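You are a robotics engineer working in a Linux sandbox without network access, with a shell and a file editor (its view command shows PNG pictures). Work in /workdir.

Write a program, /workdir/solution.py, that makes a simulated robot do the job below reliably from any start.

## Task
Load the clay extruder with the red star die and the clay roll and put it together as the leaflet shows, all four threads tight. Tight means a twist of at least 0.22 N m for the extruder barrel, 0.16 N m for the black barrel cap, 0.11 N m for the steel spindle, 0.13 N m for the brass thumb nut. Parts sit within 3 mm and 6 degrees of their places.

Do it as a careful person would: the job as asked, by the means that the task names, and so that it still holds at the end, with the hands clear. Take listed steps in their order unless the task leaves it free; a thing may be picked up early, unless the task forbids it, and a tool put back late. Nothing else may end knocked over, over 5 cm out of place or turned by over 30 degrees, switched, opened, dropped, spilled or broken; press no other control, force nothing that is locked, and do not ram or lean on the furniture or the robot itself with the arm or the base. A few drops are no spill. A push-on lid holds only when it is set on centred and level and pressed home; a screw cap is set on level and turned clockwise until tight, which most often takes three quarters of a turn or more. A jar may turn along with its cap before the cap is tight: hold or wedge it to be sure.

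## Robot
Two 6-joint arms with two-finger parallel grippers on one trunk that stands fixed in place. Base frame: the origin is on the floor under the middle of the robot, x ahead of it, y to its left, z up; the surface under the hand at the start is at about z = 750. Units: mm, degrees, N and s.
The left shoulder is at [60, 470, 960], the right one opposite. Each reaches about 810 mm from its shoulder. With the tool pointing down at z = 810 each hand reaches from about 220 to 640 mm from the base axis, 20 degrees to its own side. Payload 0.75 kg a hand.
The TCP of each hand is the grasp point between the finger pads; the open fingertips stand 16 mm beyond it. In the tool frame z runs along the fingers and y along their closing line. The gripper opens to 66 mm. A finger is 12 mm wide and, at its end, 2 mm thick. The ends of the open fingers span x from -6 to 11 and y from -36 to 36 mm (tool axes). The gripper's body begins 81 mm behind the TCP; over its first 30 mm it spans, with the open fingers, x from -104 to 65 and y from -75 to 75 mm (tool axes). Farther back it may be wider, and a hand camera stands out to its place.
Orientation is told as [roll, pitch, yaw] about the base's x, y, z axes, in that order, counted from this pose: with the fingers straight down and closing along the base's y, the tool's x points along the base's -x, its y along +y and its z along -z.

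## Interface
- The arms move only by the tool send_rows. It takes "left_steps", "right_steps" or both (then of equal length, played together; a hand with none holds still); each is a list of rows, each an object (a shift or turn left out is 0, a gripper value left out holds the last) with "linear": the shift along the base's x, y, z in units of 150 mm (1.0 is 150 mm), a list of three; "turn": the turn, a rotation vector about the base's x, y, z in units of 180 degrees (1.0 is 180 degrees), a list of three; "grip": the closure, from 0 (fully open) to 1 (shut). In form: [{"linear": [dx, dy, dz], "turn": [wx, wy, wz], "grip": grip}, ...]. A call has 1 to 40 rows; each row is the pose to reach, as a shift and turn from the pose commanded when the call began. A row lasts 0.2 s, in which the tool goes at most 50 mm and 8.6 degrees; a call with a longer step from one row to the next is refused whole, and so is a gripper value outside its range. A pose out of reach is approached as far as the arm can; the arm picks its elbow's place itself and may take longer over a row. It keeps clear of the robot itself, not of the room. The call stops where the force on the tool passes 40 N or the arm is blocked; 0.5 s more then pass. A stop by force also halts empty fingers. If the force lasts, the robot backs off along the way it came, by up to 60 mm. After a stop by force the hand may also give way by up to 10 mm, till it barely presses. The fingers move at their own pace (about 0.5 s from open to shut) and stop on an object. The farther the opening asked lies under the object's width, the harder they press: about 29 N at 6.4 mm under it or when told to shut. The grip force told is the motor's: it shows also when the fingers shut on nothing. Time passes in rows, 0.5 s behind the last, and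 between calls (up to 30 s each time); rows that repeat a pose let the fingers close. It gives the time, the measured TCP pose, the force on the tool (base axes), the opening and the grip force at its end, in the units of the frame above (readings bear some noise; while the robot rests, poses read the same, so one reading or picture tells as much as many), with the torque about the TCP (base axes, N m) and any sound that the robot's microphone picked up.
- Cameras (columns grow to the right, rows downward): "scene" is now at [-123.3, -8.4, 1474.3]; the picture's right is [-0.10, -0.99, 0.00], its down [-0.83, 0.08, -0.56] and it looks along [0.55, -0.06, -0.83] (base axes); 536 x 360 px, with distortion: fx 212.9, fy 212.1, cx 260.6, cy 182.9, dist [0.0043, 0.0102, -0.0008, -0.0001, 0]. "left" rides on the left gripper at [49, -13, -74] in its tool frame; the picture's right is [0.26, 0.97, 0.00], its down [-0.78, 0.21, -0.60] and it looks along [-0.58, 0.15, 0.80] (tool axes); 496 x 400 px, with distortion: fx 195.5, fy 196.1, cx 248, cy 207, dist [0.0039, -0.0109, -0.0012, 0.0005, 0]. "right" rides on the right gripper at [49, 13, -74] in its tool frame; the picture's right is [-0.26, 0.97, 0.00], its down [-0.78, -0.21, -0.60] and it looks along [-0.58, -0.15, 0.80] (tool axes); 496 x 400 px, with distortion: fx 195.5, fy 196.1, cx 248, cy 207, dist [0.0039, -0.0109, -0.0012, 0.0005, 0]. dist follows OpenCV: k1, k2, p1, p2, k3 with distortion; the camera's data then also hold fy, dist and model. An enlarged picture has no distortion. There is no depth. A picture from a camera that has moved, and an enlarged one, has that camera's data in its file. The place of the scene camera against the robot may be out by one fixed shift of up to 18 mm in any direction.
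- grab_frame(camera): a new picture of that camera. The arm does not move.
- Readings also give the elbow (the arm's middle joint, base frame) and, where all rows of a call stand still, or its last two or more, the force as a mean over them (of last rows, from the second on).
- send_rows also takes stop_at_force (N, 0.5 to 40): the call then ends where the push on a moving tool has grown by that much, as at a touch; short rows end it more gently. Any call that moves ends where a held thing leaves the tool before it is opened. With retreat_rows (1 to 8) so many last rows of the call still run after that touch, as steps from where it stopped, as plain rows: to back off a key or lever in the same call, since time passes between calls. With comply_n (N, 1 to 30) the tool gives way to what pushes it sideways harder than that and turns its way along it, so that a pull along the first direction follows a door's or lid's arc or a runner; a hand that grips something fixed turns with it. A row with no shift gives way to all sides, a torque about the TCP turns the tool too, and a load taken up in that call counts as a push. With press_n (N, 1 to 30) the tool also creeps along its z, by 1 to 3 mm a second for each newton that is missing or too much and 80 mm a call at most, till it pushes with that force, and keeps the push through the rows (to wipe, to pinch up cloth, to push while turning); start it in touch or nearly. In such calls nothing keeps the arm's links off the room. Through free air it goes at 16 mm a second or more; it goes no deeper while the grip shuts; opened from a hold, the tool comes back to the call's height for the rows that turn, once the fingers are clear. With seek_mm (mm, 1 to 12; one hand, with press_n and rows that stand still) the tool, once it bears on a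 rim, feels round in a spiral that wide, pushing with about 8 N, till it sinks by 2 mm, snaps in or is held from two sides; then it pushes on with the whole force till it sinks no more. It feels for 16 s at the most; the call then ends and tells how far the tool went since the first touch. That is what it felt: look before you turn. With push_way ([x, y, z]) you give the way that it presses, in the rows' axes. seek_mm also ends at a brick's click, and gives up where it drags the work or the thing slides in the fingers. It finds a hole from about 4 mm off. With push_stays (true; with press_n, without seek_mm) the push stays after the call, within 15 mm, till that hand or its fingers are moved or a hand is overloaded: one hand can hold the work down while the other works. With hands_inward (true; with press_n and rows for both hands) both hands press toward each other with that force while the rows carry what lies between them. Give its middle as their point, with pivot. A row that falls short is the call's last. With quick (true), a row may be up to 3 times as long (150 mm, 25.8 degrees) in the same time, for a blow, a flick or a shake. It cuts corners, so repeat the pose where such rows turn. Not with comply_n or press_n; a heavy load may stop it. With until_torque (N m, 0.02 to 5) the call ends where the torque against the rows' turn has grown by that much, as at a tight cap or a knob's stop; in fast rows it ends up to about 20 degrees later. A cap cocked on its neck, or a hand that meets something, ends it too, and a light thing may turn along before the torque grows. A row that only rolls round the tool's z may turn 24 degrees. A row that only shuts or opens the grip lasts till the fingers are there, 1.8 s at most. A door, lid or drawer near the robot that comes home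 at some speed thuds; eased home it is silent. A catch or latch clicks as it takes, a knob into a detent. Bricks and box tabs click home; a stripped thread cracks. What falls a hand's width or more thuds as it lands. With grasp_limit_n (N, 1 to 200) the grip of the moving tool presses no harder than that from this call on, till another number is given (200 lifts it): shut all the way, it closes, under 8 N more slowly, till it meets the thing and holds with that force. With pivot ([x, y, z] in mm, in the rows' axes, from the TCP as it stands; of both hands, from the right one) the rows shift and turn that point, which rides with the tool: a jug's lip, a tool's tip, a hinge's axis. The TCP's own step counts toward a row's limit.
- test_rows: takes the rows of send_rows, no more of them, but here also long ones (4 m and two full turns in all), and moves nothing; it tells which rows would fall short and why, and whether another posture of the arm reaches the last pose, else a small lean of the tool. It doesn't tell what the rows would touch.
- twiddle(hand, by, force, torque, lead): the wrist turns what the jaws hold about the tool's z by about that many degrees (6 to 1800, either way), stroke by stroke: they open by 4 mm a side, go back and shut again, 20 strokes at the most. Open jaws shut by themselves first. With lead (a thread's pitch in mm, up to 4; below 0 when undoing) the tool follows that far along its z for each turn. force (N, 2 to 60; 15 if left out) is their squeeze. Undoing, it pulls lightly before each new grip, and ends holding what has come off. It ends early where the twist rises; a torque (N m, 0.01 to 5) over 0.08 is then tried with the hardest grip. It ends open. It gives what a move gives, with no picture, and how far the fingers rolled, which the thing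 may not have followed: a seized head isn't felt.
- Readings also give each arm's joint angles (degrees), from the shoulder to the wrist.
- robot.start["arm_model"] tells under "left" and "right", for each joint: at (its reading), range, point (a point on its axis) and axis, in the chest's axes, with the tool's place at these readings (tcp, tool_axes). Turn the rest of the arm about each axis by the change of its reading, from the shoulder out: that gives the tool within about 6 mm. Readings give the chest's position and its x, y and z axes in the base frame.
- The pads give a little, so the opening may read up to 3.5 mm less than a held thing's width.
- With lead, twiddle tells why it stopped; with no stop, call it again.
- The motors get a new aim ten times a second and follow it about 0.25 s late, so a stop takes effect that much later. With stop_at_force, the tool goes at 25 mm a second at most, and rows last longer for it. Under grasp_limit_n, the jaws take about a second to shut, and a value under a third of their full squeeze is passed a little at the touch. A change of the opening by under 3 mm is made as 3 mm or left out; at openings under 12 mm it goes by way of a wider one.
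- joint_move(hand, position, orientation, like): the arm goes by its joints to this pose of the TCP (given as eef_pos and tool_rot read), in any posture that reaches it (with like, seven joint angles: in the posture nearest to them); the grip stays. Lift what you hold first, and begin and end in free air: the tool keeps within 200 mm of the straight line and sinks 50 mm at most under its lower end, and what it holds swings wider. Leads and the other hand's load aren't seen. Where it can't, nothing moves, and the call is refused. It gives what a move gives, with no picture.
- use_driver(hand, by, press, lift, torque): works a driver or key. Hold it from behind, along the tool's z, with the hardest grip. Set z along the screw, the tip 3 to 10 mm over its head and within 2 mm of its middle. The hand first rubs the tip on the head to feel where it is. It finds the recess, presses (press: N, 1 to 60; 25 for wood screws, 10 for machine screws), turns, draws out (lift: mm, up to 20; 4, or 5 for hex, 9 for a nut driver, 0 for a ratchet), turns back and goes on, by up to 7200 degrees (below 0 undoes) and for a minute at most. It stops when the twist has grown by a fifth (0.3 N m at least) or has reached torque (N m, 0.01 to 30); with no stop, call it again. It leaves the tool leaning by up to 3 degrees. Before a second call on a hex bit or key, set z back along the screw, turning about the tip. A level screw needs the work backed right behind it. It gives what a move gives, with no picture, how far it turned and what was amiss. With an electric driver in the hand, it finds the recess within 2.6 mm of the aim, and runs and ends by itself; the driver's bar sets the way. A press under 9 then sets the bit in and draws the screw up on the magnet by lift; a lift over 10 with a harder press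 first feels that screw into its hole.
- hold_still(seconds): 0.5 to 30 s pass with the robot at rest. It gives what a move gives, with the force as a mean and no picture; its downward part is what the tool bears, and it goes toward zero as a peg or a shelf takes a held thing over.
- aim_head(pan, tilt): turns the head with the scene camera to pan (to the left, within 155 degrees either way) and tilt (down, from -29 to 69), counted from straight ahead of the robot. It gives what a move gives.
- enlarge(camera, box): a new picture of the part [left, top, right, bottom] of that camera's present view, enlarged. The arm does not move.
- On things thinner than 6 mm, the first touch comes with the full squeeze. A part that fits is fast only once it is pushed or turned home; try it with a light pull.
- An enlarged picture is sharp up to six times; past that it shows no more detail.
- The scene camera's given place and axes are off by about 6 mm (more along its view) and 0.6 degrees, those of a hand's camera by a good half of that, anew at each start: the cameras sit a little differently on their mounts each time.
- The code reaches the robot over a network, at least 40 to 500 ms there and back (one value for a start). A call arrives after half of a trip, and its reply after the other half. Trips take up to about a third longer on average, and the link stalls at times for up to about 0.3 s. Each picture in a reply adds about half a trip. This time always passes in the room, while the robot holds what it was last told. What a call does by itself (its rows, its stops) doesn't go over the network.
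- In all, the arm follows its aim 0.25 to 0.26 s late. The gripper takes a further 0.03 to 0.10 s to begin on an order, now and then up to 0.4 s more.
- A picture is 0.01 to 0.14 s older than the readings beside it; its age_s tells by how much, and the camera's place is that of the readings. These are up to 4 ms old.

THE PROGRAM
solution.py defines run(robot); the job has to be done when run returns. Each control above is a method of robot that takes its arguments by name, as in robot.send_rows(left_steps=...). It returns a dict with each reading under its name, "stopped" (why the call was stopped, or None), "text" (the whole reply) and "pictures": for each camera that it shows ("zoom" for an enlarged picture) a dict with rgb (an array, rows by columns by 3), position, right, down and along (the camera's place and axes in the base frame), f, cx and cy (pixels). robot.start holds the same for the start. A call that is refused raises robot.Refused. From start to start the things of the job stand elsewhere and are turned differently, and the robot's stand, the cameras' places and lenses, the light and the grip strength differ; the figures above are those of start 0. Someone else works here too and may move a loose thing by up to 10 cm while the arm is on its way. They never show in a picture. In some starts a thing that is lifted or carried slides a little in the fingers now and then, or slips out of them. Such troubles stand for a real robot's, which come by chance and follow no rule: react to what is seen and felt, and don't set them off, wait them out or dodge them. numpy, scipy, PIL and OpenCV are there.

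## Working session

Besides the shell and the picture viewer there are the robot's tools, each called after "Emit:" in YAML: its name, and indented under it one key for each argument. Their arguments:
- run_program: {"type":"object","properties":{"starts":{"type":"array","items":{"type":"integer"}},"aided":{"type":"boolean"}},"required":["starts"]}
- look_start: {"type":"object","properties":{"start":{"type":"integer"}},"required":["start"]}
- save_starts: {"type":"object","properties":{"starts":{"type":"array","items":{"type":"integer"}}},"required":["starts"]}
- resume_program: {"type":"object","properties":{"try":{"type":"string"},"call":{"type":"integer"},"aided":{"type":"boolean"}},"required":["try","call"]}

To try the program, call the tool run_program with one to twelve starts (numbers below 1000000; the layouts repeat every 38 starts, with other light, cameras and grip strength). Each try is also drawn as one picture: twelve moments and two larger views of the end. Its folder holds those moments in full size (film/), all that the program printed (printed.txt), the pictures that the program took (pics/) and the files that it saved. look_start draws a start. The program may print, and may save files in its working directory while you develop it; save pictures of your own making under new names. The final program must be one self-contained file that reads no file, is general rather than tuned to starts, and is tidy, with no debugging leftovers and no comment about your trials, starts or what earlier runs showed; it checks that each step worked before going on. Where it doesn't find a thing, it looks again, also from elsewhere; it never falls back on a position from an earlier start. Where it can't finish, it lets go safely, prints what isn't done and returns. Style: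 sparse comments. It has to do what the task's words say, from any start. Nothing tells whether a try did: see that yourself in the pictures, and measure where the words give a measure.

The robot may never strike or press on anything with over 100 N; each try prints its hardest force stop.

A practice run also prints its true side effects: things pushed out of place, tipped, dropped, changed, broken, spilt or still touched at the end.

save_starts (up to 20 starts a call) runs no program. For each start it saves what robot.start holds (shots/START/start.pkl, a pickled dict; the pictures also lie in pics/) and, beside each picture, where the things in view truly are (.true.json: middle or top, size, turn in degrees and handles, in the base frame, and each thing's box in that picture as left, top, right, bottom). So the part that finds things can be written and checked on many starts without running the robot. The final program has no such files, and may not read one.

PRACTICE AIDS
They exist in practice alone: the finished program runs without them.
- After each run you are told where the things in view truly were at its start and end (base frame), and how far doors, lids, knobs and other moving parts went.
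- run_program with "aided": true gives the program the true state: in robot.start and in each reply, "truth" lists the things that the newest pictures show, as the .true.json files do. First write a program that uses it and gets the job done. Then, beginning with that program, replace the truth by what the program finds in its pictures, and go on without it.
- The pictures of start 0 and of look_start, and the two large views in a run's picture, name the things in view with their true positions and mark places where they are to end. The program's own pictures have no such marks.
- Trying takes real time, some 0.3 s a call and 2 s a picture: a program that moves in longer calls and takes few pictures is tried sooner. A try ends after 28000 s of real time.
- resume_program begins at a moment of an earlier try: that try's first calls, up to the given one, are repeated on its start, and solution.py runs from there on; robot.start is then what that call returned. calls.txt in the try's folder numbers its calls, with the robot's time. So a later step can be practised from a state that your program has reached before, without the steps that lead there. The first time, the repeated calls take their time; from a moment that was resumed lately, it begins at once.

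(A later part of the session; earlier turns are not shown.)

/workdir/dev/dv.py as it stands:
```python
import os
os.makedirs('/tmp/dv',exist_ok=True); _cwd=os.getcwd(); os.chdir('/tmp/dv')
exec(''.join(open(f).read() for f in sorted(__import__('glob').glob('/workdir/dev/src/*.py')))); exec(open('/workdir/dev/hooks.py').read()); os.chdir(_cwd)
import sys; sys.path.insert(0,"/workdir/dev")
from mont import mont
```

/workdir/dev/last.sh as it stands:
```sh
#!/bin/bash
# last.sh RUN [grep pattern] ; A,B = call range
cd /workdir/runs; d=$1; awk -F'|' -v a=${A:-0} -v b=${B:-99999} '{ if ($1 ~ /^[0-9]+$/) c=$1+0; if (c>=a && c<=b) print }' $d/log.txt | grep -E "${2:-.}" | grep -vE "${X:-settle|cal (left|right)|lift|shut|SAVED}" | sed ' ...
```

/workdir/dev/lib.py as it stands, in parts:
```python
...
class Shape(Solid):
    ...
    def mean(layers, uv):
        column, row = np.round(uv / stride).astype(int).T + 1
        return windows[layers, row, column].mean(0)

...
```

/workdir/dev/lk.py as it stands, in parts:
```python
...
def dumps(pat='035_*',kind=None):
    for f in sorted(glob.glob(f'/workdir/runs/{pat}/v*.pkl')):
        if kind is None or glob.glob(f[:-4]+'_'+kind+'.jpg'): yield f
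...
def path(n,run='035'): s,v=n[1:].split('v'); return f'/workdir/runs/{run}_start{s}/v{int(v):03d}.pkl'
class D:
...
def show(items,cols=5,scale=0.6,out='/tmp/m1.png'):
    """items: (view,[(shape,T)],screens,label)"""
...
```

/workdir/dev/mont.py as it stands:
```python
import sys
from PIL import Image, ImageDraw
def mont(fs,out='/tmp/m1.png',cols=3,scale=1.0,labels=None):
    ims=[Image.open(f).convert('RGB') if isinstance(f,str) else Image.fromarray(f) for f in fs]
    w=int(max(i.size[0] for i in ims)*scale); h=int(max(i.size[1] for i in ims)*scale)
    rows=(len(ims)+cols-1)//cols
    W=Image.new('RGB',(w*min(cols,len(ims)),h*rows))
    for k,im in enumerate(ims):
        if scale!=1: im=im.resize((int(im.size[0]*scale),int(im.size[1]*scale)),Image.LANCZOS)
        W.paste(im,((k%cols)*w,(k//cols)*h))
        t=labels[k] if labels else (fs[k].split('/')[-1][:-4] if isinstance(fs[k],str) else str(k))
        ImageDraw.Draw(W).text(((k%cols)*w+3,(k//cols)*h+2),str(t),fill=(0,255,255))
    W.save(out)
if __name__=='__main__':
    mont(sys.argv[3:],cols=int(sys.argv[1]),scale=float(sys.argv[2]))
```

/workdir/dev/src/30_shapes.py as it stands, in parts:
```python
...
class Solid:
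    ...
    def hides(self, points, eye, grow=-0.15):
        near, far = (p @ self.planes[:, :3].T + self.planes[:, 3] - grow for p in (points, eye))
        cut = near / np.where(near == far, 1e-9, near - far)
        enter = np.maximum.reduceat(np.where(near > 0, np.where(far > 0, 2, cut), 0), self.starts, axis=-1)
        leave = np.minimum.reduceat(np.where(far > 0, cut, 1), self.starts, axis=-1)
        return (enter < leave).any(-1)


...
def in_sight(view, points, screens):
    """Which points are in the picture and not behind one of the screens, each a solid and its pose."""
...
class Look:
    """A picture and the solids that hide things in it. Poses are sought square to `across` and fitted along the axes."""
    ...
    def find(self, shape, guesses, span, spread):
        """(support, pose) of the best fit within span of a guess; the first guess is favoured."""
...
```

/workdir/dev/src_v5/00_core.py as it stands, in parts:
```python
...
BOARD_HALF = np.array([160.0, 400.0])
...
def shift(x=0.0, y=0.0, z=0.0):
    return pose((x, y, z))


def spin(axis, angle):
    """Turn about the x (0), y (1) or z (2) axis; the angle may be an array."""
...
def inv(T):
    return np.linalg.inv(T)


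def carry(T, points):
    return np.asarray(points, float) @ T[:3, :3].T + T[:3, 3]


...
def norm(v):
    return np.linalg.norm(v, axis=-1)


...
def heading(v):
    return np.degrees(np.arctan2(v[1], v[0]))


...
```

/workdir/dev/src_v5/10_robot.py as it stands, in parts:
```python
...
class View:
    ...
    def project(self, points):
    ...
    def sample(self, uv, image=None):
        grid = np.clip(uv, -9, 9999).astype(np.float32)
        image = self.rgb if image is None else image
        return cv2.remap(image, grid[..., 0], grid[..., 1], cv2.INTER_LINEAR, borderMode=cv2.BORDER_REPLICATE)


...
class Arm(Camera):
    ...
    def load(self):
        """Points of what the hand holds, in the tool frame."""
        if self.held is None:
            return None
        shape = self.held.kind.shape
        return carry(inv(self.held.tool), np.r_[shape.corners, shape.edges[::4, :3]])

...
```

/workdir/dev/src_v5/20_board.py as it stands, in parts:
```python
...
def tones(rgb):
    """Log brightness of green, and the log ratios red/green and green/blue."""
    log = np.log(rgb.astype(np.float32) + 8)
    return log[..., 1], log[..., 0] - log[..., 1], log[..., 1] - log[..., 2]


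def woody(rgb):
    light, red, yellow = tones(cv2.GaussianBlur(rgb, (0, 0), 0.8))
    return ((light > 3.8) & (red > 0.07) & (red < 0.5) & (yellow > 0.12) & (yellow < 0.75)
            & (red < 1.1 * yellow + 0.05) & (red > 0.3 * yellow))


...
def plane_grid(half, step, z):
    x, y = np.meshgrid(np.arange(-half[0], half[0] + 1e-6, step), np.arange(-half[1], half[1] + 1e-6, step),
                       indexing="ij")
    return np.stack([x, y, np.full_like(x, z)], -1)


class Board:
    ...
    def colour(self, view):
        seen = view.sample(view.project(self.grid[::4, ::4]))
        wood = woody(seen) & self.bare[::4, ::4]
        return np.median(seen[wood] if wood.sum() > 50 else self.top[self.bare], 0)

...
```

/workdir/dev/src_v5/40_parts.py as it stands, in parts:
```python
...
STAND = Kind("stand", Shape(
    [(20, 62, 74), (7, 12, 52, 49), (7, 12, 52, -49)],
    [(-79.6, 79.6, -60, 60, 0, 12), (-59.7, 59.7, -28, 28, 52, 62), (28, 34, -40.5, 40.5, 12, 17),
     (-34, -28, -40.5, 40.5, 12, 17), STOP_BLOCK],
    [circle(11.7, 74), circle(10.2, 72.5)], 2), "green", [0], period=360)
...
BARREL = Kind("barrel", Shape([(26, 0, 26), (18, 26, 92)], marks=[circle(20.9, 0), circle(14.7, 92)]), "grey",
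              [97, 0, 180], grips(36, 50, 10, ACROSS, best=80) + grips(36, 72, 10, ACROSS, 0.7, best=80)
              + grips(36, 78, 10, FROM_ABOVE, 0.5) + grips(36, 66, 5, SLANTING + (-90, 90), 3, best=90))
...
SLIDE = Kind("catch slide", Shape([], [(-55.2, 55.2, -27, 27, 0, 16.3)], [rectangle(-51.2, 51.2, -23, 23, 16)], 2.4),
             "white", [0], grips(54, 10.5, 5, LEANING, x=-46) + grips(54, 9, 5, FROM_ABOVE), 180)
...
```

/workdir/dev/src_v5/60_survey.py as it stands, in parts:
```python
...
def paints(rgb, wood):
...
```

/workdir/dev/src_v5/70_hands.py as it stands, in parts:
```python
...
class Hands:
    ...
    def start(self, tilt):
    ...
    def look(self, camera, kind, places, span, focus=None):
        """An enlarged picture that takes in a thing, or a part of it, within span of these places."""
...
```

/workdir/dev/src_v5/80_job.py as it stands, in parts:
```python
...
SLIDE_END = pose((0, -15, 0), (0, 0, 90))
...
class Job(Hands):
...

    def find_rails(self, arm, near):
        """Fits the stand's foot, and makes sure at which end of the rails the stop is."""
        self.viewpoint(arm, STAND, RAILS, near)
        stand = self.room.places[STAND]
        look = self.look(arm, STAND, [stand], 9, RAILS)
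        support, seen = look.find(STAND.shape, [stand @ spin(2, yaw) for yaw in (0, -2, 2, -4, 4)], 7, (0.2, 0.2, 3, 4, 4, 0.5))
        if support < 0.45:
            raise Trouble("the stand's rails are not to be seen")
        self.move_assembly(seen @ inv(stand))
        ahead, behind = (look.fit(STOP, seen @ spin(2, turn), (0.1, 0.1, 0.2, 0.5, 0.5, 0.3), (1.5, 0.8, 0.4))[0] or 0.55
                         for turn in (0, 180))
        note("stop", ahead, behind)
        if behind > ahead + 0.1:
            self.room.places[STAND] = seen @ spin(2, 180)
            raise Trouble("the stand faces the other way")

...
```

```bash
cd /workdir/dev; A=490 B=560 W=150 ./last.sh 035_start17 "look|rest|over|plan|placing|TROU"; python3 mont.py 4 0.65 ../runs/035_start17/v05[89]_s*le.jpg ../runs/035_start17/v06[0-9]_spindle.jpg ../runs/035_start17/v07[04]_spindle.jpg; A=470 B=520 W=150 ./last.sh 035_start0 "look|rest|over|plan|placing|TROU|strokes"; A=335 B=350 W=150 ./last.sh 035_start17; A=620 B=652 W=150 ./last.sh 035_start16
```

```text
519|682 look v59 barrel cap 0.9 [0. -0. 0.] [-0.3 0.1 -0.5]
521|682 look v60 spindle 0.3 [0. -0. 0.] [-0. -0.1 -0.2]
529|682 plan spindle 9.8 3.4 right -90 [-12. 0. 29.5] None
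533|694 look v62 spindle 0.5 [0.1 -0.1 -0.4] [-0.2 0.4 0.2]
533|694 look v62 spindle 0.6 wide [-0.5 0.6 0.1]
542|705 look v63 spindle 0.9 [-2.8 1.2 0.4] [0.6 3.5 2.2]
545|708 look v64 barrel cap 0.9 [-0.1 -0. -0.] [-1. -0.1 1.]
545|708 placing 2.4 [51.2 45.1 82.3 -3.4 -40.5 3.2]
552|715 look v65 spindle 0.9 [0.3 0.7 -0.] [-1.8 -2.7 4.2]
559|723 over [0.4 0.4 19.2] [0.0 0.2 -0.2]
471|584 plan spindle 5.4 3.5 right -90 [-8. 0. 45.5] None
475|594 look v54 spindle 0.7 [0.3 0.3 -1.3] [-0.8 0.7 -2.6]
475|594 look v54 spindle 0.6 wide [0.5 -0.7 1.7]
484|606 look v55 spindle 0.8 [-1.6 -1.6 -0.7] [0.2 -0.8 1.2]
487|610 look v56 barrel cap 0.9 [-0.1 -0. 0.] [1.6 0.3 0.4]
487|610 placing 1.7 [47.5 38.0 91.7 -7.8 -42.2 5.7]
492|616 look v57 spindle 0.8 [-2.4 1.3 0.] [0.6 0.2 -0.4]
494|618 over [-0.1 -0.1 15.4] [-0.4 0.3 0.0]
503|633 look v58 spindle 0.9 [-2. 2.2 -0.] [-1.7 -2.1 0.8]
504|633 rest [-2.8 5.7 2.3] 2.7 T(0,0) z171-242 yaw-80 tilt0
508|640 strokes left -40 4.4 90 [55.8 37.9 57.3 -36. 64.3 65.6] [35.3 37.6 57.8 35.9 63.8 -65.2]
516|653 look v59 spindle 0.3 [-0. 0. 0.] [1. -0. 0.1]
516|653 TROUBLE the spindle is not where it should be screw/find_axis Trouble
335|435 look v35 piston 0.9 [-0. -0.4 0.] [-0. 0.1 -0.1]
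338|439 over [-0.5 0.0 15.7] [0.0 -0.1 -0.0]
339|440 down 0 [-1.0 -0.8 10.8] [-0.0 0.0 -0.1] [2.5 -2.1 3.6]
340|442 down 0 [-0.7 -1.2 4.5] [-0.0 0.0 -0.2] [2.7 -2.9 4.5]
341|443 down 0 [0.1 -0.2 -1.4] [0.1 0.1 -0.2] [-0.6 -1.2 3.9]
344|445 look v36 piston 0.4 [0. 0. -0.] [-0.1 -0.2 0.4]
346|446 look v37 piston 0.6 wide [19. -4.9 -2.1]
347|446 rest [-4.9 -0.7 3.2] 18.4 T(0,0) z140-164 yaw-122 tilt0
348|448 TROUBLE the piston cannot be put in place as it is held put_in/bring/placing Trouble
627|1094 look v68 spindle 0.9 [-1. -0.3 0.2] [1.2 0.5 1.7]
630|1098 look v69 barrel cap 0.9 [0. 0. -0.] [-0.4 0.3 -0.1]
630|1098 placing 2.6 [36.2 51.5 65.8 -41.4 -33.5 36.2]
636|1106 look v70 spindle 0.7 [-0. 0.1 -0.] [0. -0.2 -0.4]
638|1108 look v71 spindle 0.8 wide [4.3 8.2 -3.5]
640|1111 over [0.1 -0.1 15.8] [-0.3 -0.3 -0.0]
641|1113 down 0 [0.5 -0.3 10.4] [-0.1 -0.4 -0.0] [-0.8 -0.8 3.9]
642|1114 down 0 [0.6 -0.0 6.6] [0.1 -0.5 -0.0] [-1.6 -0.3 3.9]
643|1116 down 0 [0.5 0.0 4.9] [0.2 -0.4 -0.0] [-1.7 -1.3 4.5]
644|1117 down 0 [0.5 -0.2 0.4] [0.0 -0.3 -0.1] [0.2 0. 3.7]
647|1120 look v72 spindle 0.0 [0. 0. 0.] [0. 0. 0.]
649|1122 look v73 spindle 0.6 wide [2.9 18.4 -26.7]
650|1122 rest [-27.5 6.8 -0.7] 59.8 T(0,0) z171-242 yaw-177 tilt0
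651|1125 TROUBLE the spindle cannot be put in place as it is held put_in/bring/placing TroubleTraceback (most recent call last):
  File "/workdir/dev/mont.py", line 15, in <module>
    mont(sys.argv[3:],cols=int(sys.argv[1]),scale=float(sys.argv[2]))
    ~~~~^^^^^^^^^^^^^^^^^^^^^^^^^^^^^^^^^^^^^^^^^^^^^^^^^^^^^^^^^^^^^
  File "/workdir/dev/mont.py", line 4, in mont
    ims=[Image.open(f).convert('RGB') if isinstance(f,str) else Image.fromarray(f) for f in fs]
         ~~~~~~~~~~^^^
    fp = builtins.open(filename, "rb")
FileNotFoundError: [Errno 2] No such file or directory: '../runs/035_start17/v05[89]_s*le.jpg'
```

View /tmp/m1.png

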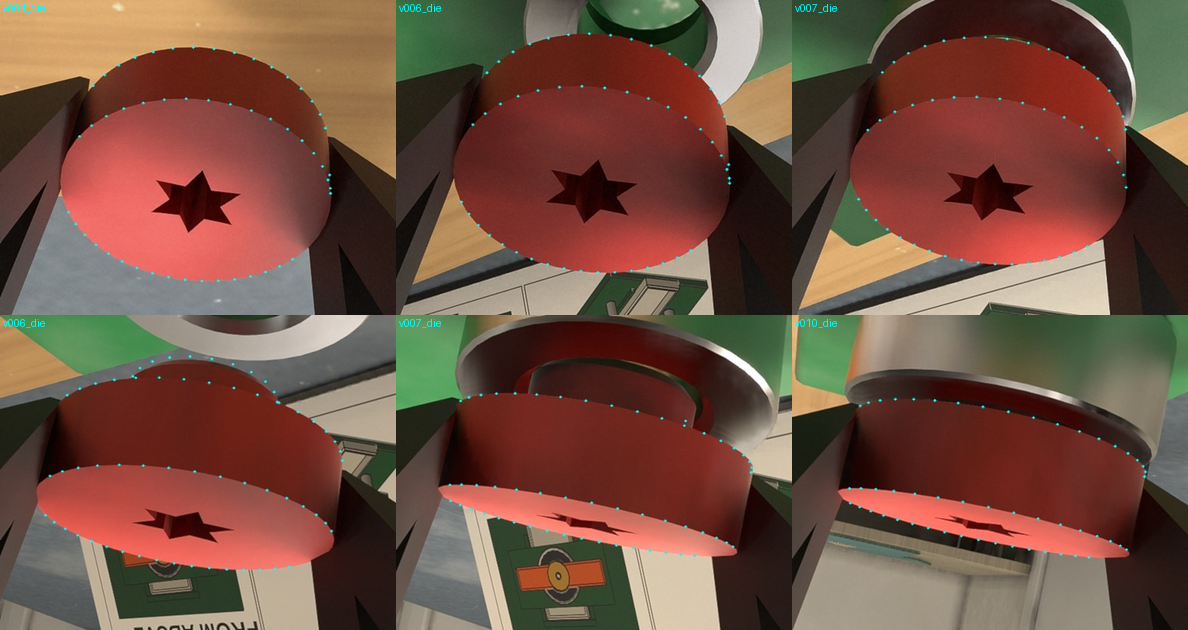

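```bash
cd /workdir/dev; python3 mont.py 5 0.6 ../runs/035_start17/v06[0235679]_spindle.jpg ../runs/035_start17/v03[67]_*.jpg ../runs/035_start16/v07[0-3]_*.jpg  ../runs/035_start0/v05[49]_*.jpg
```

```text
(no output)
```

View /tmp/m1.png

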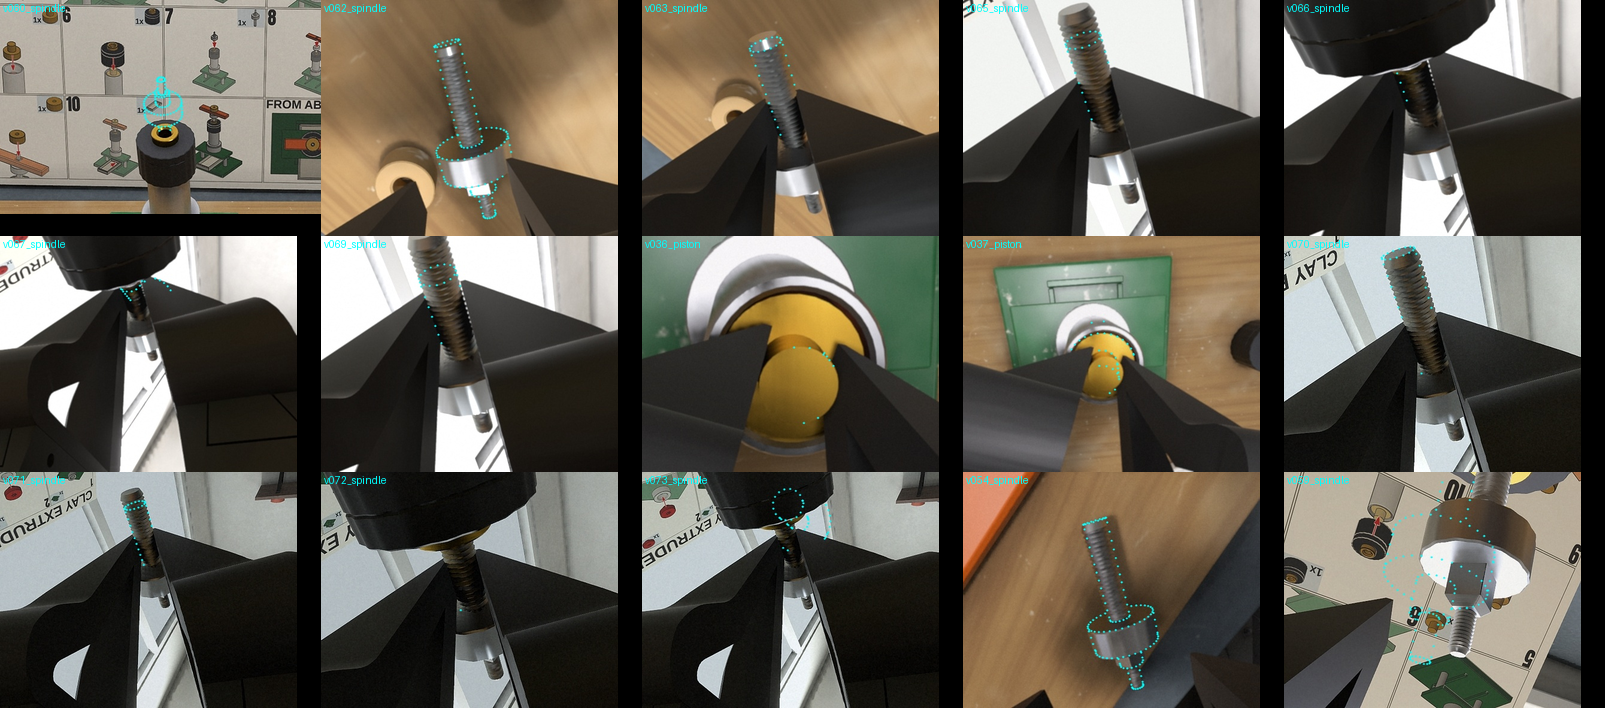

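```bash
cd /workdir/dev; cat > /tmp/a.py <<'E'
exec(open('/workdir/dev/lk.py').read())
for s in (0,4,5,6,7,10,13,16,17,18,19):
    out=[];last=None
    for f in sorted(glob.glob(f'/workdir/runs/035_start{s}/s[0-9]*.pkl')):
        *_,built,tr=load(f)
        if not tr: continue
        t=tr['extruder stand']; p=np.r_[t['centre'][:2],t['yaw']]
        if last is not None and np.abs(p-last).max()>=2: out.append(f"{f[-7:-4]}:{built[-1].name.split()[-1]}{(p-last).astype(int)}")
        if last is None or np.abs(p-last).max()>=2: last=p
    print(s,*out)
E
python3 /tmp/a.py; A=494 B=545 W=150 N=30 ./last.sh 035_start0
```

```text
0 060:spindle[-11   6   6] 106:nut[ 9 -9  7]
4 032:barrel[ 2 -2  0] 095:nut[ 2 -2  0]
5 030:barrel[0 2 0] 133:slide[ 2 -1  0]
6 018:barrel[-1  2  0]
7 061:spindle[-2  0  0] 100:slide[ 2  2 -1] 106:nut[ 2 -1  0]
10 050:cap[-2 -1  0]
13
16 018:barrel[ 2 -2  0] 063:cap[-2  0 -3] 108:nut[ 1 -2  0] 168:nut[ 2 -1  0]
17 019:barrel[-1  2  0] 080:cap[6 0 5]
18 029:stand[ 2 -2  0] 157:nut[ 2  0 -1] 210:slide[ 2 -1  0]
19 065:spindle[2 1 0] 101:slide[2 1 0] 107:nut[  9 -11   8] 143:nut[10 12 -8]
494|618 over [-0.1 -0.1 15.4] [-0.4 0.3 0.0]
495|620 down 0 [0.1 0.1 11.] [0.3 0.0 -0.1] [-4.1 -5.8 4.7]
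496|621 down 0 [0.2 -0.1 3.6] [-0.0 0.3 -0.1] [-0.8 -1.4 3.1]
497|622 down 0 [-0.0 1.3 2.3] [0.4 -0.2 -0.0] [1.7 2. 6.3]
498|626 down 1 [-4.8 5.3 1.6] [-0.0 -0.1 0.4] [-1.3 1.7 3.1]
499|627 down 0 [-0.5 1.2 1.6] [0.1 -0.2 0.] [-1. -1.1 5.8]
500|631 down 1 [-3.2 4.3 1.5] [0.2 -0.3 0.5] [-0.1 3.6 3.7]
503|633 look v58 spindle 0.9 [-2. 2.2 -0.] [-1.7 -2.1 0.8]
504|633 rest [-2.8 5.7 2.3] 2.7 T(0,0) z171-242 yaw-80 tilt0
508|640 strokes left -40 4.4 90 [55.8 37.9 57.3 -36. 64.3 65.6] [35.3 37.6 57.8 35.9 63.8 -65.2]
516|653 look v59 spindle 0.3 [-0. 0. 0.] [1. -0. 0.1]
516|653 TROUBLE the spindle is not where it should be screw/find_axis Trouble
survey sta0.7 die1.2 nut1.2 die1.1 bar1.1 sli1.03
528|660 fallen? spindle 0.4
528|660 strokes left -28 4.6 90 [53.4 41.6 46.1 -23.2 76.3 57.2] [38.7 39.6 49.7 22.0 72.8 -52.9]
533|671 look v61 spindle 0.8 [0. -0. -0.] [-2.2 0.3 -0.3]
537|680 stroke 1288.8 29.2 0.2 0.0 [0.6 0.8 -0.0] 
538|688 stroke 1198.8 29.2 0.1 0.0 [0.6 0.3 0.1] 
539|695 stroke 1108.8 29.2 0.1 0.0 [0.8 1.0 -0.2] 
540|702 stroke 1018.8 29.2 0.1 -0.0 [0.9 1.0 -0.5] 
541|709 stroke 928.8 29.2 0.1 -0.0 [0.9 0.9 -0.1] 
542|716 stroke 838.8 29.2 0.1 0.0 [0.7 1.4 -0.2] 
543|724 stroke 748.8 29.2 0.1 -0.0 [0.9 1.0 -0.2] 
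544|731 stroke 658.8 29.2 0.1 -0.0 [0.9 0.7 0.1] 
545|738 stroke 568.8 29.2 0.1 0.0 [0.8 0.8 -0.2] 
```

```bash
cd /workdir/dev; cat > /tmp/a.py <<'E'
exec(open('/workdir/dev/lk.py').read())
ims=[]
for s in (0,4,5,6,7,10,13,16,17,18,19):
    fs=[D(f) for f in dumps(f'035_start{s}','barrel')]
    fs=[d for d in fs if d.by=='seen_in_place' and not d.finds]
    row=[]
    for d in fs[:4]:
        v=d.view; B=d.places[BARREL]
        rgb=v.sample(v.project(carry(B,plane_grid((9,9),1.0,92.0))))
        l,r,y=tones(rgb)
        row.append(f"{np.median(rgb.reshape(-1,3),0).astype(int)} r{np.median(r):.2f} y{np.median(y):.2f}")
        u=v.project(carry(B,[0,0,92])).astype(int)
        c=cv2.resize(v.rgb[max(u[1]-45,0):u[1]+45,u[0]-45:u[0]+45],(110,110)); ims.append(c)
    ims+= [np.zeros((110,110,3),np.uint8)]*(4-len(fs[:4]))
    print(s,len(fs),' | '.join(row))
cv2.imwrite('/tmp/m1.png',np.hstack([np.vstack(ims[i:i+4]) for i in range(0,len(ims),4)])[...,::-1])
E
python3 /tmp/a.py
```

```text
0 4 [86 26 25] r1.02 y0.06 | [145  76  54] r0.60 y0.30 | [145  76  54] r0.60 y0.30 | [167 126  46] r0.27 y0.88
4 4 [90 27 23] r1.02 y0.12 | [158  79  51] r0.65 y0.37 | [159  78  51] r0.65 y0.36 | [167 115  35] r0.34 y1.04
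5 4 [65 24 24] r0.84 y0.00 | [117  63  47] r0.57 y0.25 | [117  62  47] r0.57 y0.25 | [153 111  39] r0.31 y0.93
6 4 [65 27 26] r0.74 y0.03 | [109  63  47] r0.52 y0.25 | [109  63  47] r0.52 y0.25 | [142 101  34] r0.29 y1.00
7 4 [74 31 28] r0.76 y0.07 | [137  75  56] r0.56 y0.25 | [137  74  54] r0.56 y0.26 | [164 113  34] r0.31 y1.04
10 4 [67 21 20] r0.96 y0.04 | [130  73  54] r0.54 y0.26 | [131  73  54] r0.54 y0.26 | [131  96  31] r0.29 y0.99
13 4 [77 29 28] r0.86 y0.03 | [145  79  59] r0.55 y0.26 | [145  80  59] r0.56 y0.26 | [168 127  44] r0.27 y0.92
16 4 [64 23 22] r0.88 y0.04 | [131  68  48] r0.61 y0.29 | [131  68  49] r0.61 y0.29 | [119  78  17] r0.39 y1.19
17 4 [69 22 21] r0.94 y0.03 | [122  68  51] r0.55 y0.24 | [122  68  51] r0.54 y0.24 | [126  89  29] r0.30 y0.99
18 4 [73 30 27] r0.74 y0.08 | [139  75  53] r0.57 y0.29 | [140  75  53] r0.58 y0.29 | [209 168 109] r0.18 y0.40
19 4 [69 23 22] r0.93 y0.03 | [131  69  51] r0.58 y0.26 | [131  70  52] r0.59 y0.26 | [133  91  21] r0.36 y1.15
```

View /tmp/m1.png

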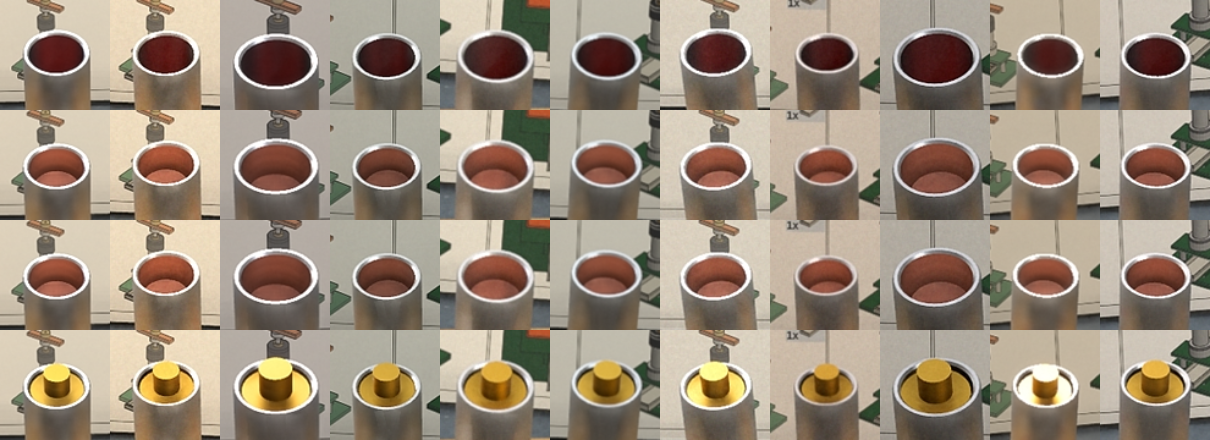

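```bash
cd /workdir/dev; cat > /tmp/a.py <<'E'
exec(open('/workdir/dev/lk.py').read())
items=[]
def gap_of(look,stand,things):
    view=look.view
    points=carry(stand,plane_grid((75,130),1.0,12.2)).reshape(-1,3)
    points=points[in_sight(view,points,things+[(STAND.shape,stand)])]
    rgb=view.sample(view.project(points)[None],cv2.GaussianBlur(view.rgb,(0,0),0.7))[0]
    _,red,yellow=tones(rgb)
    pale=(red>-0.12)&(yellow<0.22)
    gaps=np.arange(-3,45,0.5); sc=[]
    for g in gaps:
        back=inv(stand@shift(0,-g,12)@SLIDE_END)
        hid=SLIDE.shape.hides(carry(back,points),carry(back,view.eye),grow=-0.5)
        sc.append((2*pale[hid]-1.0).sum())
    k=np.argmax(sc)
    back=inv(stand@shift(0,-gaps[k],12)@SLIDE_END); hid=SLIDE.shape.hides(carry(back,points),carry(back,view.eye),grow=-0.5)
    return gaps[k],pale[hid].mean(),points,pale
for f in dumps('035_*'):
    if not (glob.glob(f[:-4]+'_slide.jpg') or glob.glob(f[:-4]+'_stand.jpg')): continue
    d=D(f)
    if d.by=='seen_in_place' or d.by=='find_rails' and SLIDE in d.places and norm((inv(d.places[STAND])@d.places[SLIDE])[:2,3])<50:
        S=d.places[STAND]
        things=[(s,T) for s,T in d.screens if s is not STAND.shape and s is not SLIDE.shape]
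        L=Look(d.view,things)
        sup,S2=L.find(STAND.shape,[S],5,(0.2,0.2,2,4,4,0.5))
        g,c,pts,pale=gap_of(L,S2,things)
        print(d.name,d.by[:4],f'{sup:.2f}',(inv(S)@S2)[:2,3].round(1),g,round(c,2),end=' || ')
        if len(items)<24 and (d.by!='seen_in_place' or c>0.3) and int(d.name.split('v')[1])<135:
            v=copy.copy(d.view); v.rgb=v.rgb.copy(); uv=v.project(pts[pale]).astype(int); v.rgb[uv[:,1],uv[:,0]]=(255,0,255)
            items.append((v,[(SLIDE.shape,S2@shift(0,-g,12)@SLIDE_END)],things+[(STAND.shape,S2)],f'{d.name} {g} {c:.2f}'))
show(items,6,0.52)
E
python3 /tmp/a.py
```

```text
s0v086 seen 0.00 [-0. -0.] -3.0 0.0 || s0v101 seen 0.00 [0. 0.] -1.0 0.99 || s0v104 find 0.86 [-1.8 -0.3] -3.0 1.0 || s0v108 find 0.70 [-1.3 -0.5] -2.5 1.0 || s0v111 find 0.73 [-0.1  0.2] -3.0 0.99 || s0v114 find 0.68 [-1.3 -0.3] -3.0 1.0 || s0v117 seen 0.00 [0. 0.] 0.5 0.96 || s0v119 seen 0.00 [0. 0.] 0.5 0.96 || s10v085 seen 0.00 [-0. -0.] -3.0 0.0 || s10v093 seen 0.00 [-0. -0.] -1.0 0.96 || s13v091 seen 0.00 [0. 0.] -3.0 0.0 || s13v104 seen 0.00 [0. 0.] -1.0 0.98 || s16v110 seen 0.00 [-0.  0.] -3.0 0.0 || s16v118 seen 0.00 [0. 0.] -1.0 0.97 || s16v121 find 0.89 [-1.1 -0.1] -3.0 0.88 || s16v129 seen 0.00 [0. 0.] -1.0 0.99 || s16v132 find 0.84 [-1.   0.1] -3.0 0.98 || s16v140 seen 0.00 [0. 0.] -1.0 0.98 || s16v143 find 0.74 [-0.7  0. ] -3.0 nan || s16v149 seen 0.00 [-0.  0.] -1.0 0.97 || s16v152 find 0.84 [-1.1  0. ] -3.0 0.97 || s16v155 find 0.82 [1. 0.] -3.0 0.98 || s16v180 seen 0.00 [-0.  0.] 0.0 0.94 || s16v183 find 0.87 [-1.   0.1] -3.0 0.95 || s16v189 seen 0.00 [ 0. -0.] -1.0 1.0 || s17v119 seen 0.00 [0. 0.] -3.0 0.0 || s17v127 seen 0.00 [-0. -0.] 0.0 0.97 || s18v113 seen 0.00 [0. 0.] -3.0 0.0 || s18v122 seen 0.00 [0. 0.] -3.0 0.03 || s18v125 find 0.80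 [0.5 0.3] -3.0 1.0 || s18v141 seen 0.00 [-0.  0.] -2.5 0.04 || s18v144 find 0.86 [-0.6 -1. ] -3.0 nan || s18v171 seen 0.00 [-0.  0.] -3.0 0.0 || s18v174 find 0.80 [0.4 0.5] -3.0 1.0 || s18v183 seen 0.00 [ 0. -0.] -3.0 0.08 || s18v186 find 0.86 [-0.4 -0.6] -3.0 nan || s18v211 seen 0.00 [0. 0.] -3.0 0.03 || s18v214 find 0.78 [0.3 0.2] -3.0 nan || s18v224 seen 0.00 [ 0. -0.] -3.0 0.0 || s19v087 seen 0.00 [0. 0.] -3.0 0.0 || s19v102 seen 0.00 [-0.  0.] -1.0 0.99 || s19v105 find 0.80 [ 0.1 -0.7] -3.0 nan || s19v109 find 0.79 [0.3 0.6] -3.0 0.88 || s19v112 seen 0.00 [0. 0.] 1.0 0.8 || s19v119 find 0.85 [ 0.3 -0.9] -3.0 0.81 || s19v126 seen 0.00 [0. 0.] 0.0 0.99 || s19v129 find 0.89 [ 0.1 -0.1] -3.0 1.0 || s19v133 find 0.90 [ 0.4 -0.8] -3.0 0.97 || s19v136 seen 0.00 [0. 0.] -1.0 0.99 || s19v138 seen 0.00 [ 0. -0.] -1.0 0.99 || s19v141 find 0.88 [ 0.2 -0.1] -3.0 1.0 || s19v145 find 0.80 [ 0.3 -1. ] -3.0 0.93 || s4v097 seen 0.00 [0. 0.] -3.0 0.0 || s4v106 seen 0.00 [0. 0.] -3.0 0.0 || s5v096 seen 0.00 [-0.  0.] -3.0 0.0 || s5v104 seen 0.00 [-0.  0.] 0.0 0.98 || s5v107 find 0.89 [ 0.8 -0.1] -3.0 1.0 || s5v113 seen 0.00 [0. 0.] 0.0 0.98 || s5v116 find 0.81 [ 1.3 -1.5] -3.0 nan || s5v123 seen 0.00 [ 0. -0.] 1.0 0.95 || s5v126 find 0.89 [ 0.9 -0.4] -3.0 1.0 || s5v134 seen 0.00 [0. 0.] 0.0 0.98 || s6v083 seen 0.00 [0. 0.] -3.0 0.0 || s6v095 seen 0.00 [0. 0.] 0.5 0.99 || s6v098 find 0.84 [-0.5  0.1] -3.0 nan || s6v101 find 0.79 [0.5 0.7] 13.5 0.81 || s6v122 seen 0.00 [0. 0.] 1.0 0.95 || s7v086 seen 0.00 [-0.  0.] -3.0 0.02 || s7v101 seen 0.00 [-0.  0.] 44.5 0.97 || s7v104 find 0.71 [-0.3  0.6] -3.0 1.0 || s7v108 find 0.81 [-1.  -0.9] -3.0 nan || s7v112 find 0.78 [-0.6  0.2] -3.0 1.0 || s7v116 find 0.78 [-0.6 -0.4] 21.0 1.0 || s7v120 find 0.61 [ 0.5 -0.6] -3.0 nan || s7v123 find 0.76 [0.7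 1.1] -3.0 0.0 || s7v127 find 0.67 [-0.3  0.5] -3.0 0.0 || s7v130 find 0.80 [-0.8 -0.7] 22.0 1.0 || /tmp/a.py:17: RuntimeWarning: Mean of empty slice.
  return gaps[k],pale[hid].mean(),points,pale
numpy/_core/_methods.py:144: RuntimeWarning: invalid value encountered in scalar divide
  ret = ret.dtype.type(ret / rcount)
```

View /tmp/m1.png

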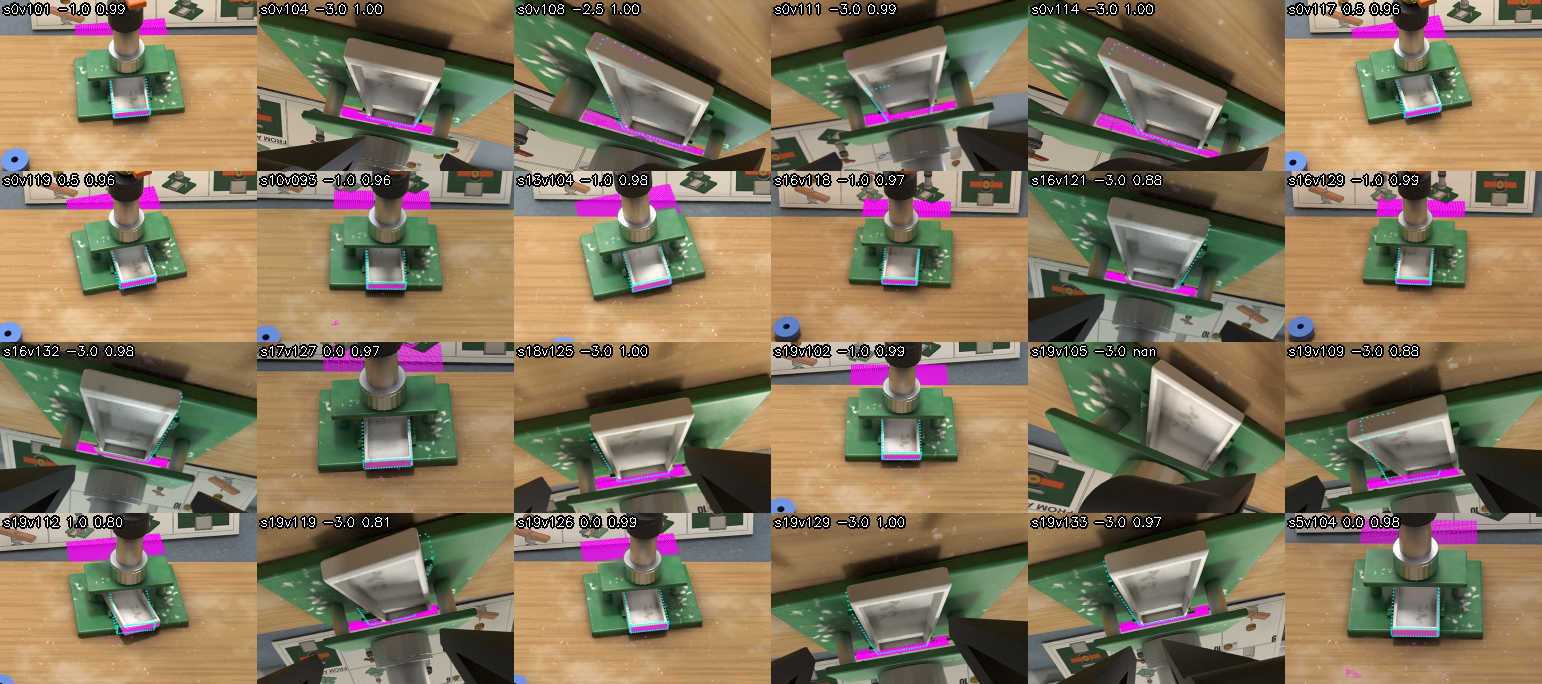

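```bash
cd /workdir/dev; cat > /tmp/a.py <<'E'
exec(open('/workdir/dev/lk.py').read())
import time
items=[]
H={}
def slide_of(look,stand,h):
    view=look.view
    points=carry(stand,plane_grid((70,115),1.0,13.0)).reshape(-1,3)
    on_board=(np.abs(carry(inv(h.board.frame),points)[:,:2])<BOARD_HALF-12).all(1)
    points=points[on_board&in_sight(view,points,look.screens+[(STAND.shape,stand)])]
    white=view.sample(view.project(points)[None],paints(view.rgb,h.board.colour(view))[COL])[0]
    def covered(T):
        return white[SLIDE.shape.hides(carry(inv(T),points),carry(inv(T),view.eye),-0.6)]
    T=stand@shift(z=12)@SLIDE_END
    along,aside,turns=[shift(x) for x in np.arange(-45,10,1.0)],[shift(y=y) for y in np.arange(-8,8.1,1)],spin(2,np.arange(-12,12.1,1.5))
    for moves in (along,turns,aside,turns,aside,[shift(x) for x in np.arange(-4,4.1,0.5)]):
        T=max((T@m for m in moves),key=lambda T:np.sum(covered(T)-0.4))
    return covered(T).mean(),T,points,white
def paints2(rgb,wood):
    light,red,yellow=(a-b for a,b in zip(tones(cv2.GaussianBlur(rgb,(0,0),0.7)),tones(wood)))
    return {'x':((yellow<-0.14)&(red>-0.33)).astype(np.float32)}
import sys
COL=sys.argv[1]
if COL=='x': paints=paints2
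for f in dumps('035_*','slide'):
    d=D(f)
    if d.by=='seen_in_place':
        s=d.name.split('v')[0][1:]
        if s not in H: H[s]=load(f'/workdir/runs/035_start{s}/start.pkl')[1]
        S=d.places[STAND]; t=time.time()
        things=[(s_,T) for s_,T in d.screens if abs(s_.radius-STAND.shape.radius)>0.01]
        L=Look(d.view,things)
        sup,S2=L.find(STAND.shape,[S],5,(0.2,0.2,2,4,4,0.5))
        c,T,pts,pale=slide_of(L,S2,H[s]); o=inv(S2@shift(z=12)@SLIDE_END)@T
        print(d.name,f'{sup:.2f}',(inv(S)@S2)[:2,3].round(1),o[:2,3].round(1),round(heading(o[:,0])),f'{c:.2f}',end=' || ')
        if len(items)<18 and c>0.3 and (int(d.name.split('v')[1])<123 or s=='18'):
            v=copy.copy(d.view); v.rgb=v.rgb.copy(); uv=v.project(pts[pale>.5]).astype(int); v.rgb[uv[:,1],uv[:,0]]=(255,0,255)
            items.append((v,[(SLIDE.shape,T),(STAND.shape,S2)],things+[(STAND.shape,S2)],f'{d.name} {o[0,3]:.1f} {c:.2f}'))
print(time.time()-t)
show(items,6,0.52)
E
python3 /tmp/a.py x
```

```text
s0v086 0.88 [-0.   2.4] [14.7 15.8] 0 0.00 || s0v101 0.90 [ 0.  -0.1] [0. 0.] -1 1.00 || s0v117 0.79 [ 0.  -0.1] [-1.  0.] 3 1.00 || s0v119 0.79 [-0.  -0.1] [-1. -0.] 3 1.00 || s10v085 0.87 [0.  2.4] [15.5 15.4] -6 0.00 || s10v093 0.90 [-0.  -0.1] [-0.5  0. ] -2 0.99 || s13v091 0.86 [-0.1 -0. ] [15.9 15.1] -9 0.00 || s13v104 0.84 [-0.1 -0. ] [0. 0.] 1 0.99 || s16v110 0.87 [-0.1 -0. ] [ 15.3 -15.5] 5 0.00 || s16v118 0.86 [-0.1  0.2] [-0.  0.] 2 1.00 || s16v129 0.87 [-0.1 -0.2] [ 0. -0.] 2 1.00 || s16v140 0.86 [-0.1  0. ] [-0.5  0. ] 2 1.00 || s16v149 0.89 [-0.  -0.2] [-0.5 -0. ] 2 1.00 || s16v180 0.88 [-0.1 -0.1] [-0.5  0. ] 2 1.00 || s16v189 0.92 [-0.  0.] [-1.  0.] 0 0.99 || s17v119 0.93 [-0.1 -0.2] [ 14.7 -15.8] 0 0.00 || s17v127 0.92 [-0.  -0.8] [0. 0.] 2 0.99 || s18v113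 0.83 [-0.   0.1] [17.6 13.5] -24 0.16 || s18v122 0.84 [0.  0.1] [-0.5  0. ] -2 0.98 || s18v141 0.81 [-0.1 -0. ] [0. 0.] 2 0.98 || s18v171 0.82 [-0.1 -0.1] [6.5 0. ] -2 0.99 || s18v183 0.82 [-0.  0.] [ 6.4 -1. ] -3 0.99 || s18v211 0.80 [-0.1  0.1] [8. 0.] 0 0.99 || s18v224 0.79 [-0.2 -0.3] [7.5 0. ] -2 0.99 || s19v087 0.86 [-0.   2.6] [14.7 15.8] 0 0.00 || s19v102 0.85 [-0.1 -0.4] [ 0. -0.] -2 0.99 || s19v112 0.79 [ 0.  -0.1] [-2.8  2.1] 10 0.99 || s19v126 0.82 [-0.2 -0.5] [0. 1.] 0 1.00 || s19v136 0.82 [-0.  -0.2] [0. 1.] 0 1.00 || s19v138 0.83 [-0.1 -0.2] [0. 1.] 0 1.00 || s4v097 0.87 [0.  2.6] [ 14.7 -15.8] 0 0.00 || s4v106 0.89 [-0.   2.8] [7.5 0. ] 2 1.00 || s5v096 0.90 [-0.  -0.1] [ 14.7 -15.8] 0 0.01 || s5v104 0.88 [ 0.  -0.8] [-0. -0.] 2 0.99 || s5v113 0.86 [-0. -1.] [ 0. -0.] 2 0.99 || s5v123 0.84 [-0.1 -1.2] [0. 0.] 2 1.00 || s5v134 0.88 [-0.1 -1.1] [-0.  0.] 2 0.99 || s6v083 0.89 [ 0.2 -0. ] [ 14.7 -15.8] 0 0.00 || s6v095 0.87 [ 0.1 -0.2] [-1.  0.] -2 0.99 || s6v122 0.90 [ 0.1 -0.1] [-2. -1.] 0 0.99 || s7v086 0.85 [ 0.  -2.5] [-47.  -10.4] 9 0.16 || s7v101 0.80 [ 1.3 -0.8] [-24.5  -0. ] 2 0.99 || 0.9762873649597168
```

View /tmp/m1.png

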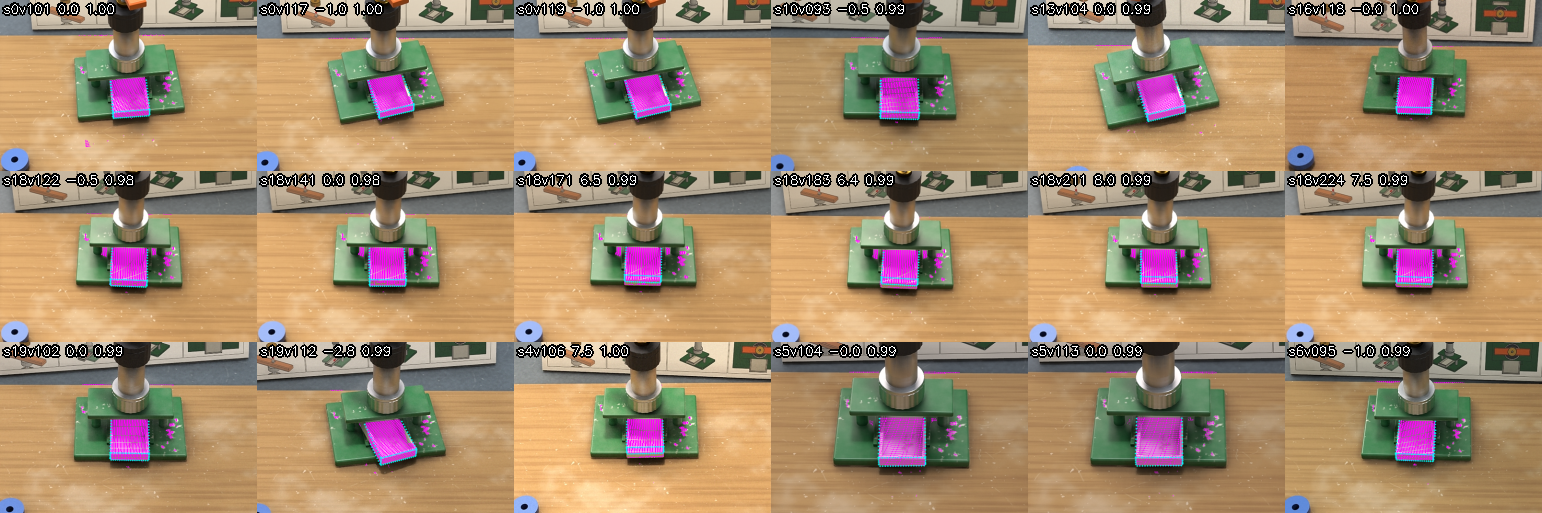

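```bash
cd /workdir/dev; cat > /tmp/b.py <<'E'
exec(open('/workdir/dev/lk.py').read())
for n in 's0v101 s10v093 s13v104 s16v118 s17v127 s18v122 s18v171 s18v211 s19v102 s4v106 s5v104 s6v095'.split():
    d=D(path(n)); h=load(f'/workdir/runs/035_start{n[1:].split("v")[0]}/start.pkl')[1]; v=d.view
    things=[(s_,T) for s_,T in d.screens if abs(s_.radius-STAND.shape.radius)>0.01]
    S=Look(v,things).find(STAND.shape,[d.places[STAND]],5,(0.2,0.2,2,4,4,0.5))[1]
    w=h.board.colour(v); t=np.dstack([a-b for a,b in zip(tones(cv2.GaussianBlur(v.rgb,(0,0),0.7)),tones(w))])
    def at(y,z): return np.median(v.sample(v.project(carry(S,[(x,y,z) for x in range(-18,19,3)]))[None],t)[0],0).round(2)
    print(n,'face',at(-70.2,17),at(-70.2,22),'shadow',at(-70,0),at(-76,0),'wood',at(-100,0),np.percentile(t[...,2][woody(v.rgb)],[2,10]))
E
python3 /tmp/b.py
```

```text
s0v101 face [-0.23 -0.08 -0.2 ] [-0.24 -0.09 -0.21] shadow [-1.17 -0.01 -0.05] [-0.49  0.01 -0.04] wood [-0.04 -0.   -0.01] [-0.22 -0.11]
s10v093 face [-0.32 -0.06 -0.18] [-0.33 -0.06 -0.17] shadow [-1.3   0.01 -0.03] [-0.56  0.03 -0.03] wood [-0.06 -0.   -0.02] [-0.17 -0.1 ]
s13v104 face [-0.18 -0.09 -0.2 ] [-0.18 -0.08 -0.19] shadow [-1.1   0.02 -0.04] [-0.33  0.02 -0.02] wood [-0.11  0.01 -0.  ] [-0.19 -0.1 ]
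s16v118 face [-0.12 -0.08 -0.2 ] [-0.14 -0.08 -0.2 ] shadow [-0.87 -0.   -0.06] [-0.32  0.02 -0.02] wood [-0.02 -0.   -0.02] [-0.24 -0.11]
s17v127 face [-0.2  -0.09 -0.2 ] [-0.2  -0.08 -0.18] shadow [-1.02 -0.01 -0.04] [-0.23  0.01 -0.03] wood [ 0.01 -0.02 -0.04] [-0.19 -0.09]
s18v122 face [-0.28 -0.06 -0.15] [-0.28 -0.07 -0.16] shadow [-1.33  0.01 -0.02] [-0.47  0.01 -0.03] wood [-0.06 -0.02 -0.02] [-0.27 -0.24]
s18v171 face [-0.28 -0.05 -0.14] [-0.28 -0.05 -0.14] shadow [-1.21  0.01 -0.  ] [-0.43  0.02 -0.02] wood [-0.05 -0.01 -0.03] [-0.27 -0.24]
s18v211 face [-0.26 -0.06 -0.13] [-0.25 -0.06 -0.13] shadow [-1.22  0.01  0.  ] [-0.44  0.02 -0.  ] wood [-0.03 -0.02 -0.02] [-0.26 -0.24]
s19v102 face [-0.2  -0.08 -0.18] [-0.2  -0.08 -0.18] shadow [-1.13  0.01 -0.05] [-0.26  0.01 -0.05] wood [-0.02 -0.01 -0.03] [-0.18 -0.1 ]
s4v106 face [-0.29 -0.05 -0.13] [-0.28 -0.06 -0.13] shadow [-1.34  0.01 -0.02] [-0.26  0.   -0.02] wood [-0.01 -0.01 -0.03] [-0.28 -0.27]
s5v104 face [-0.12 -0.08 -0.19] [-0.13 -0.08 -0.19] shadow [-0.91 -0.01 -0.04] [-0.33  0.01 -0.05] wood [-0.09  0.01 -0.02] [-0.19 -0.1 ]
s6v095 face [-0.11 -0.08 -0.2 ] [-0.12 -0.08 -0.21] shadow [-0.85 -0.   -0.04] [-0.38  0.02 -0.04] wood [-0.    0.02 -0.01] [-0.19 -0.09]
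```

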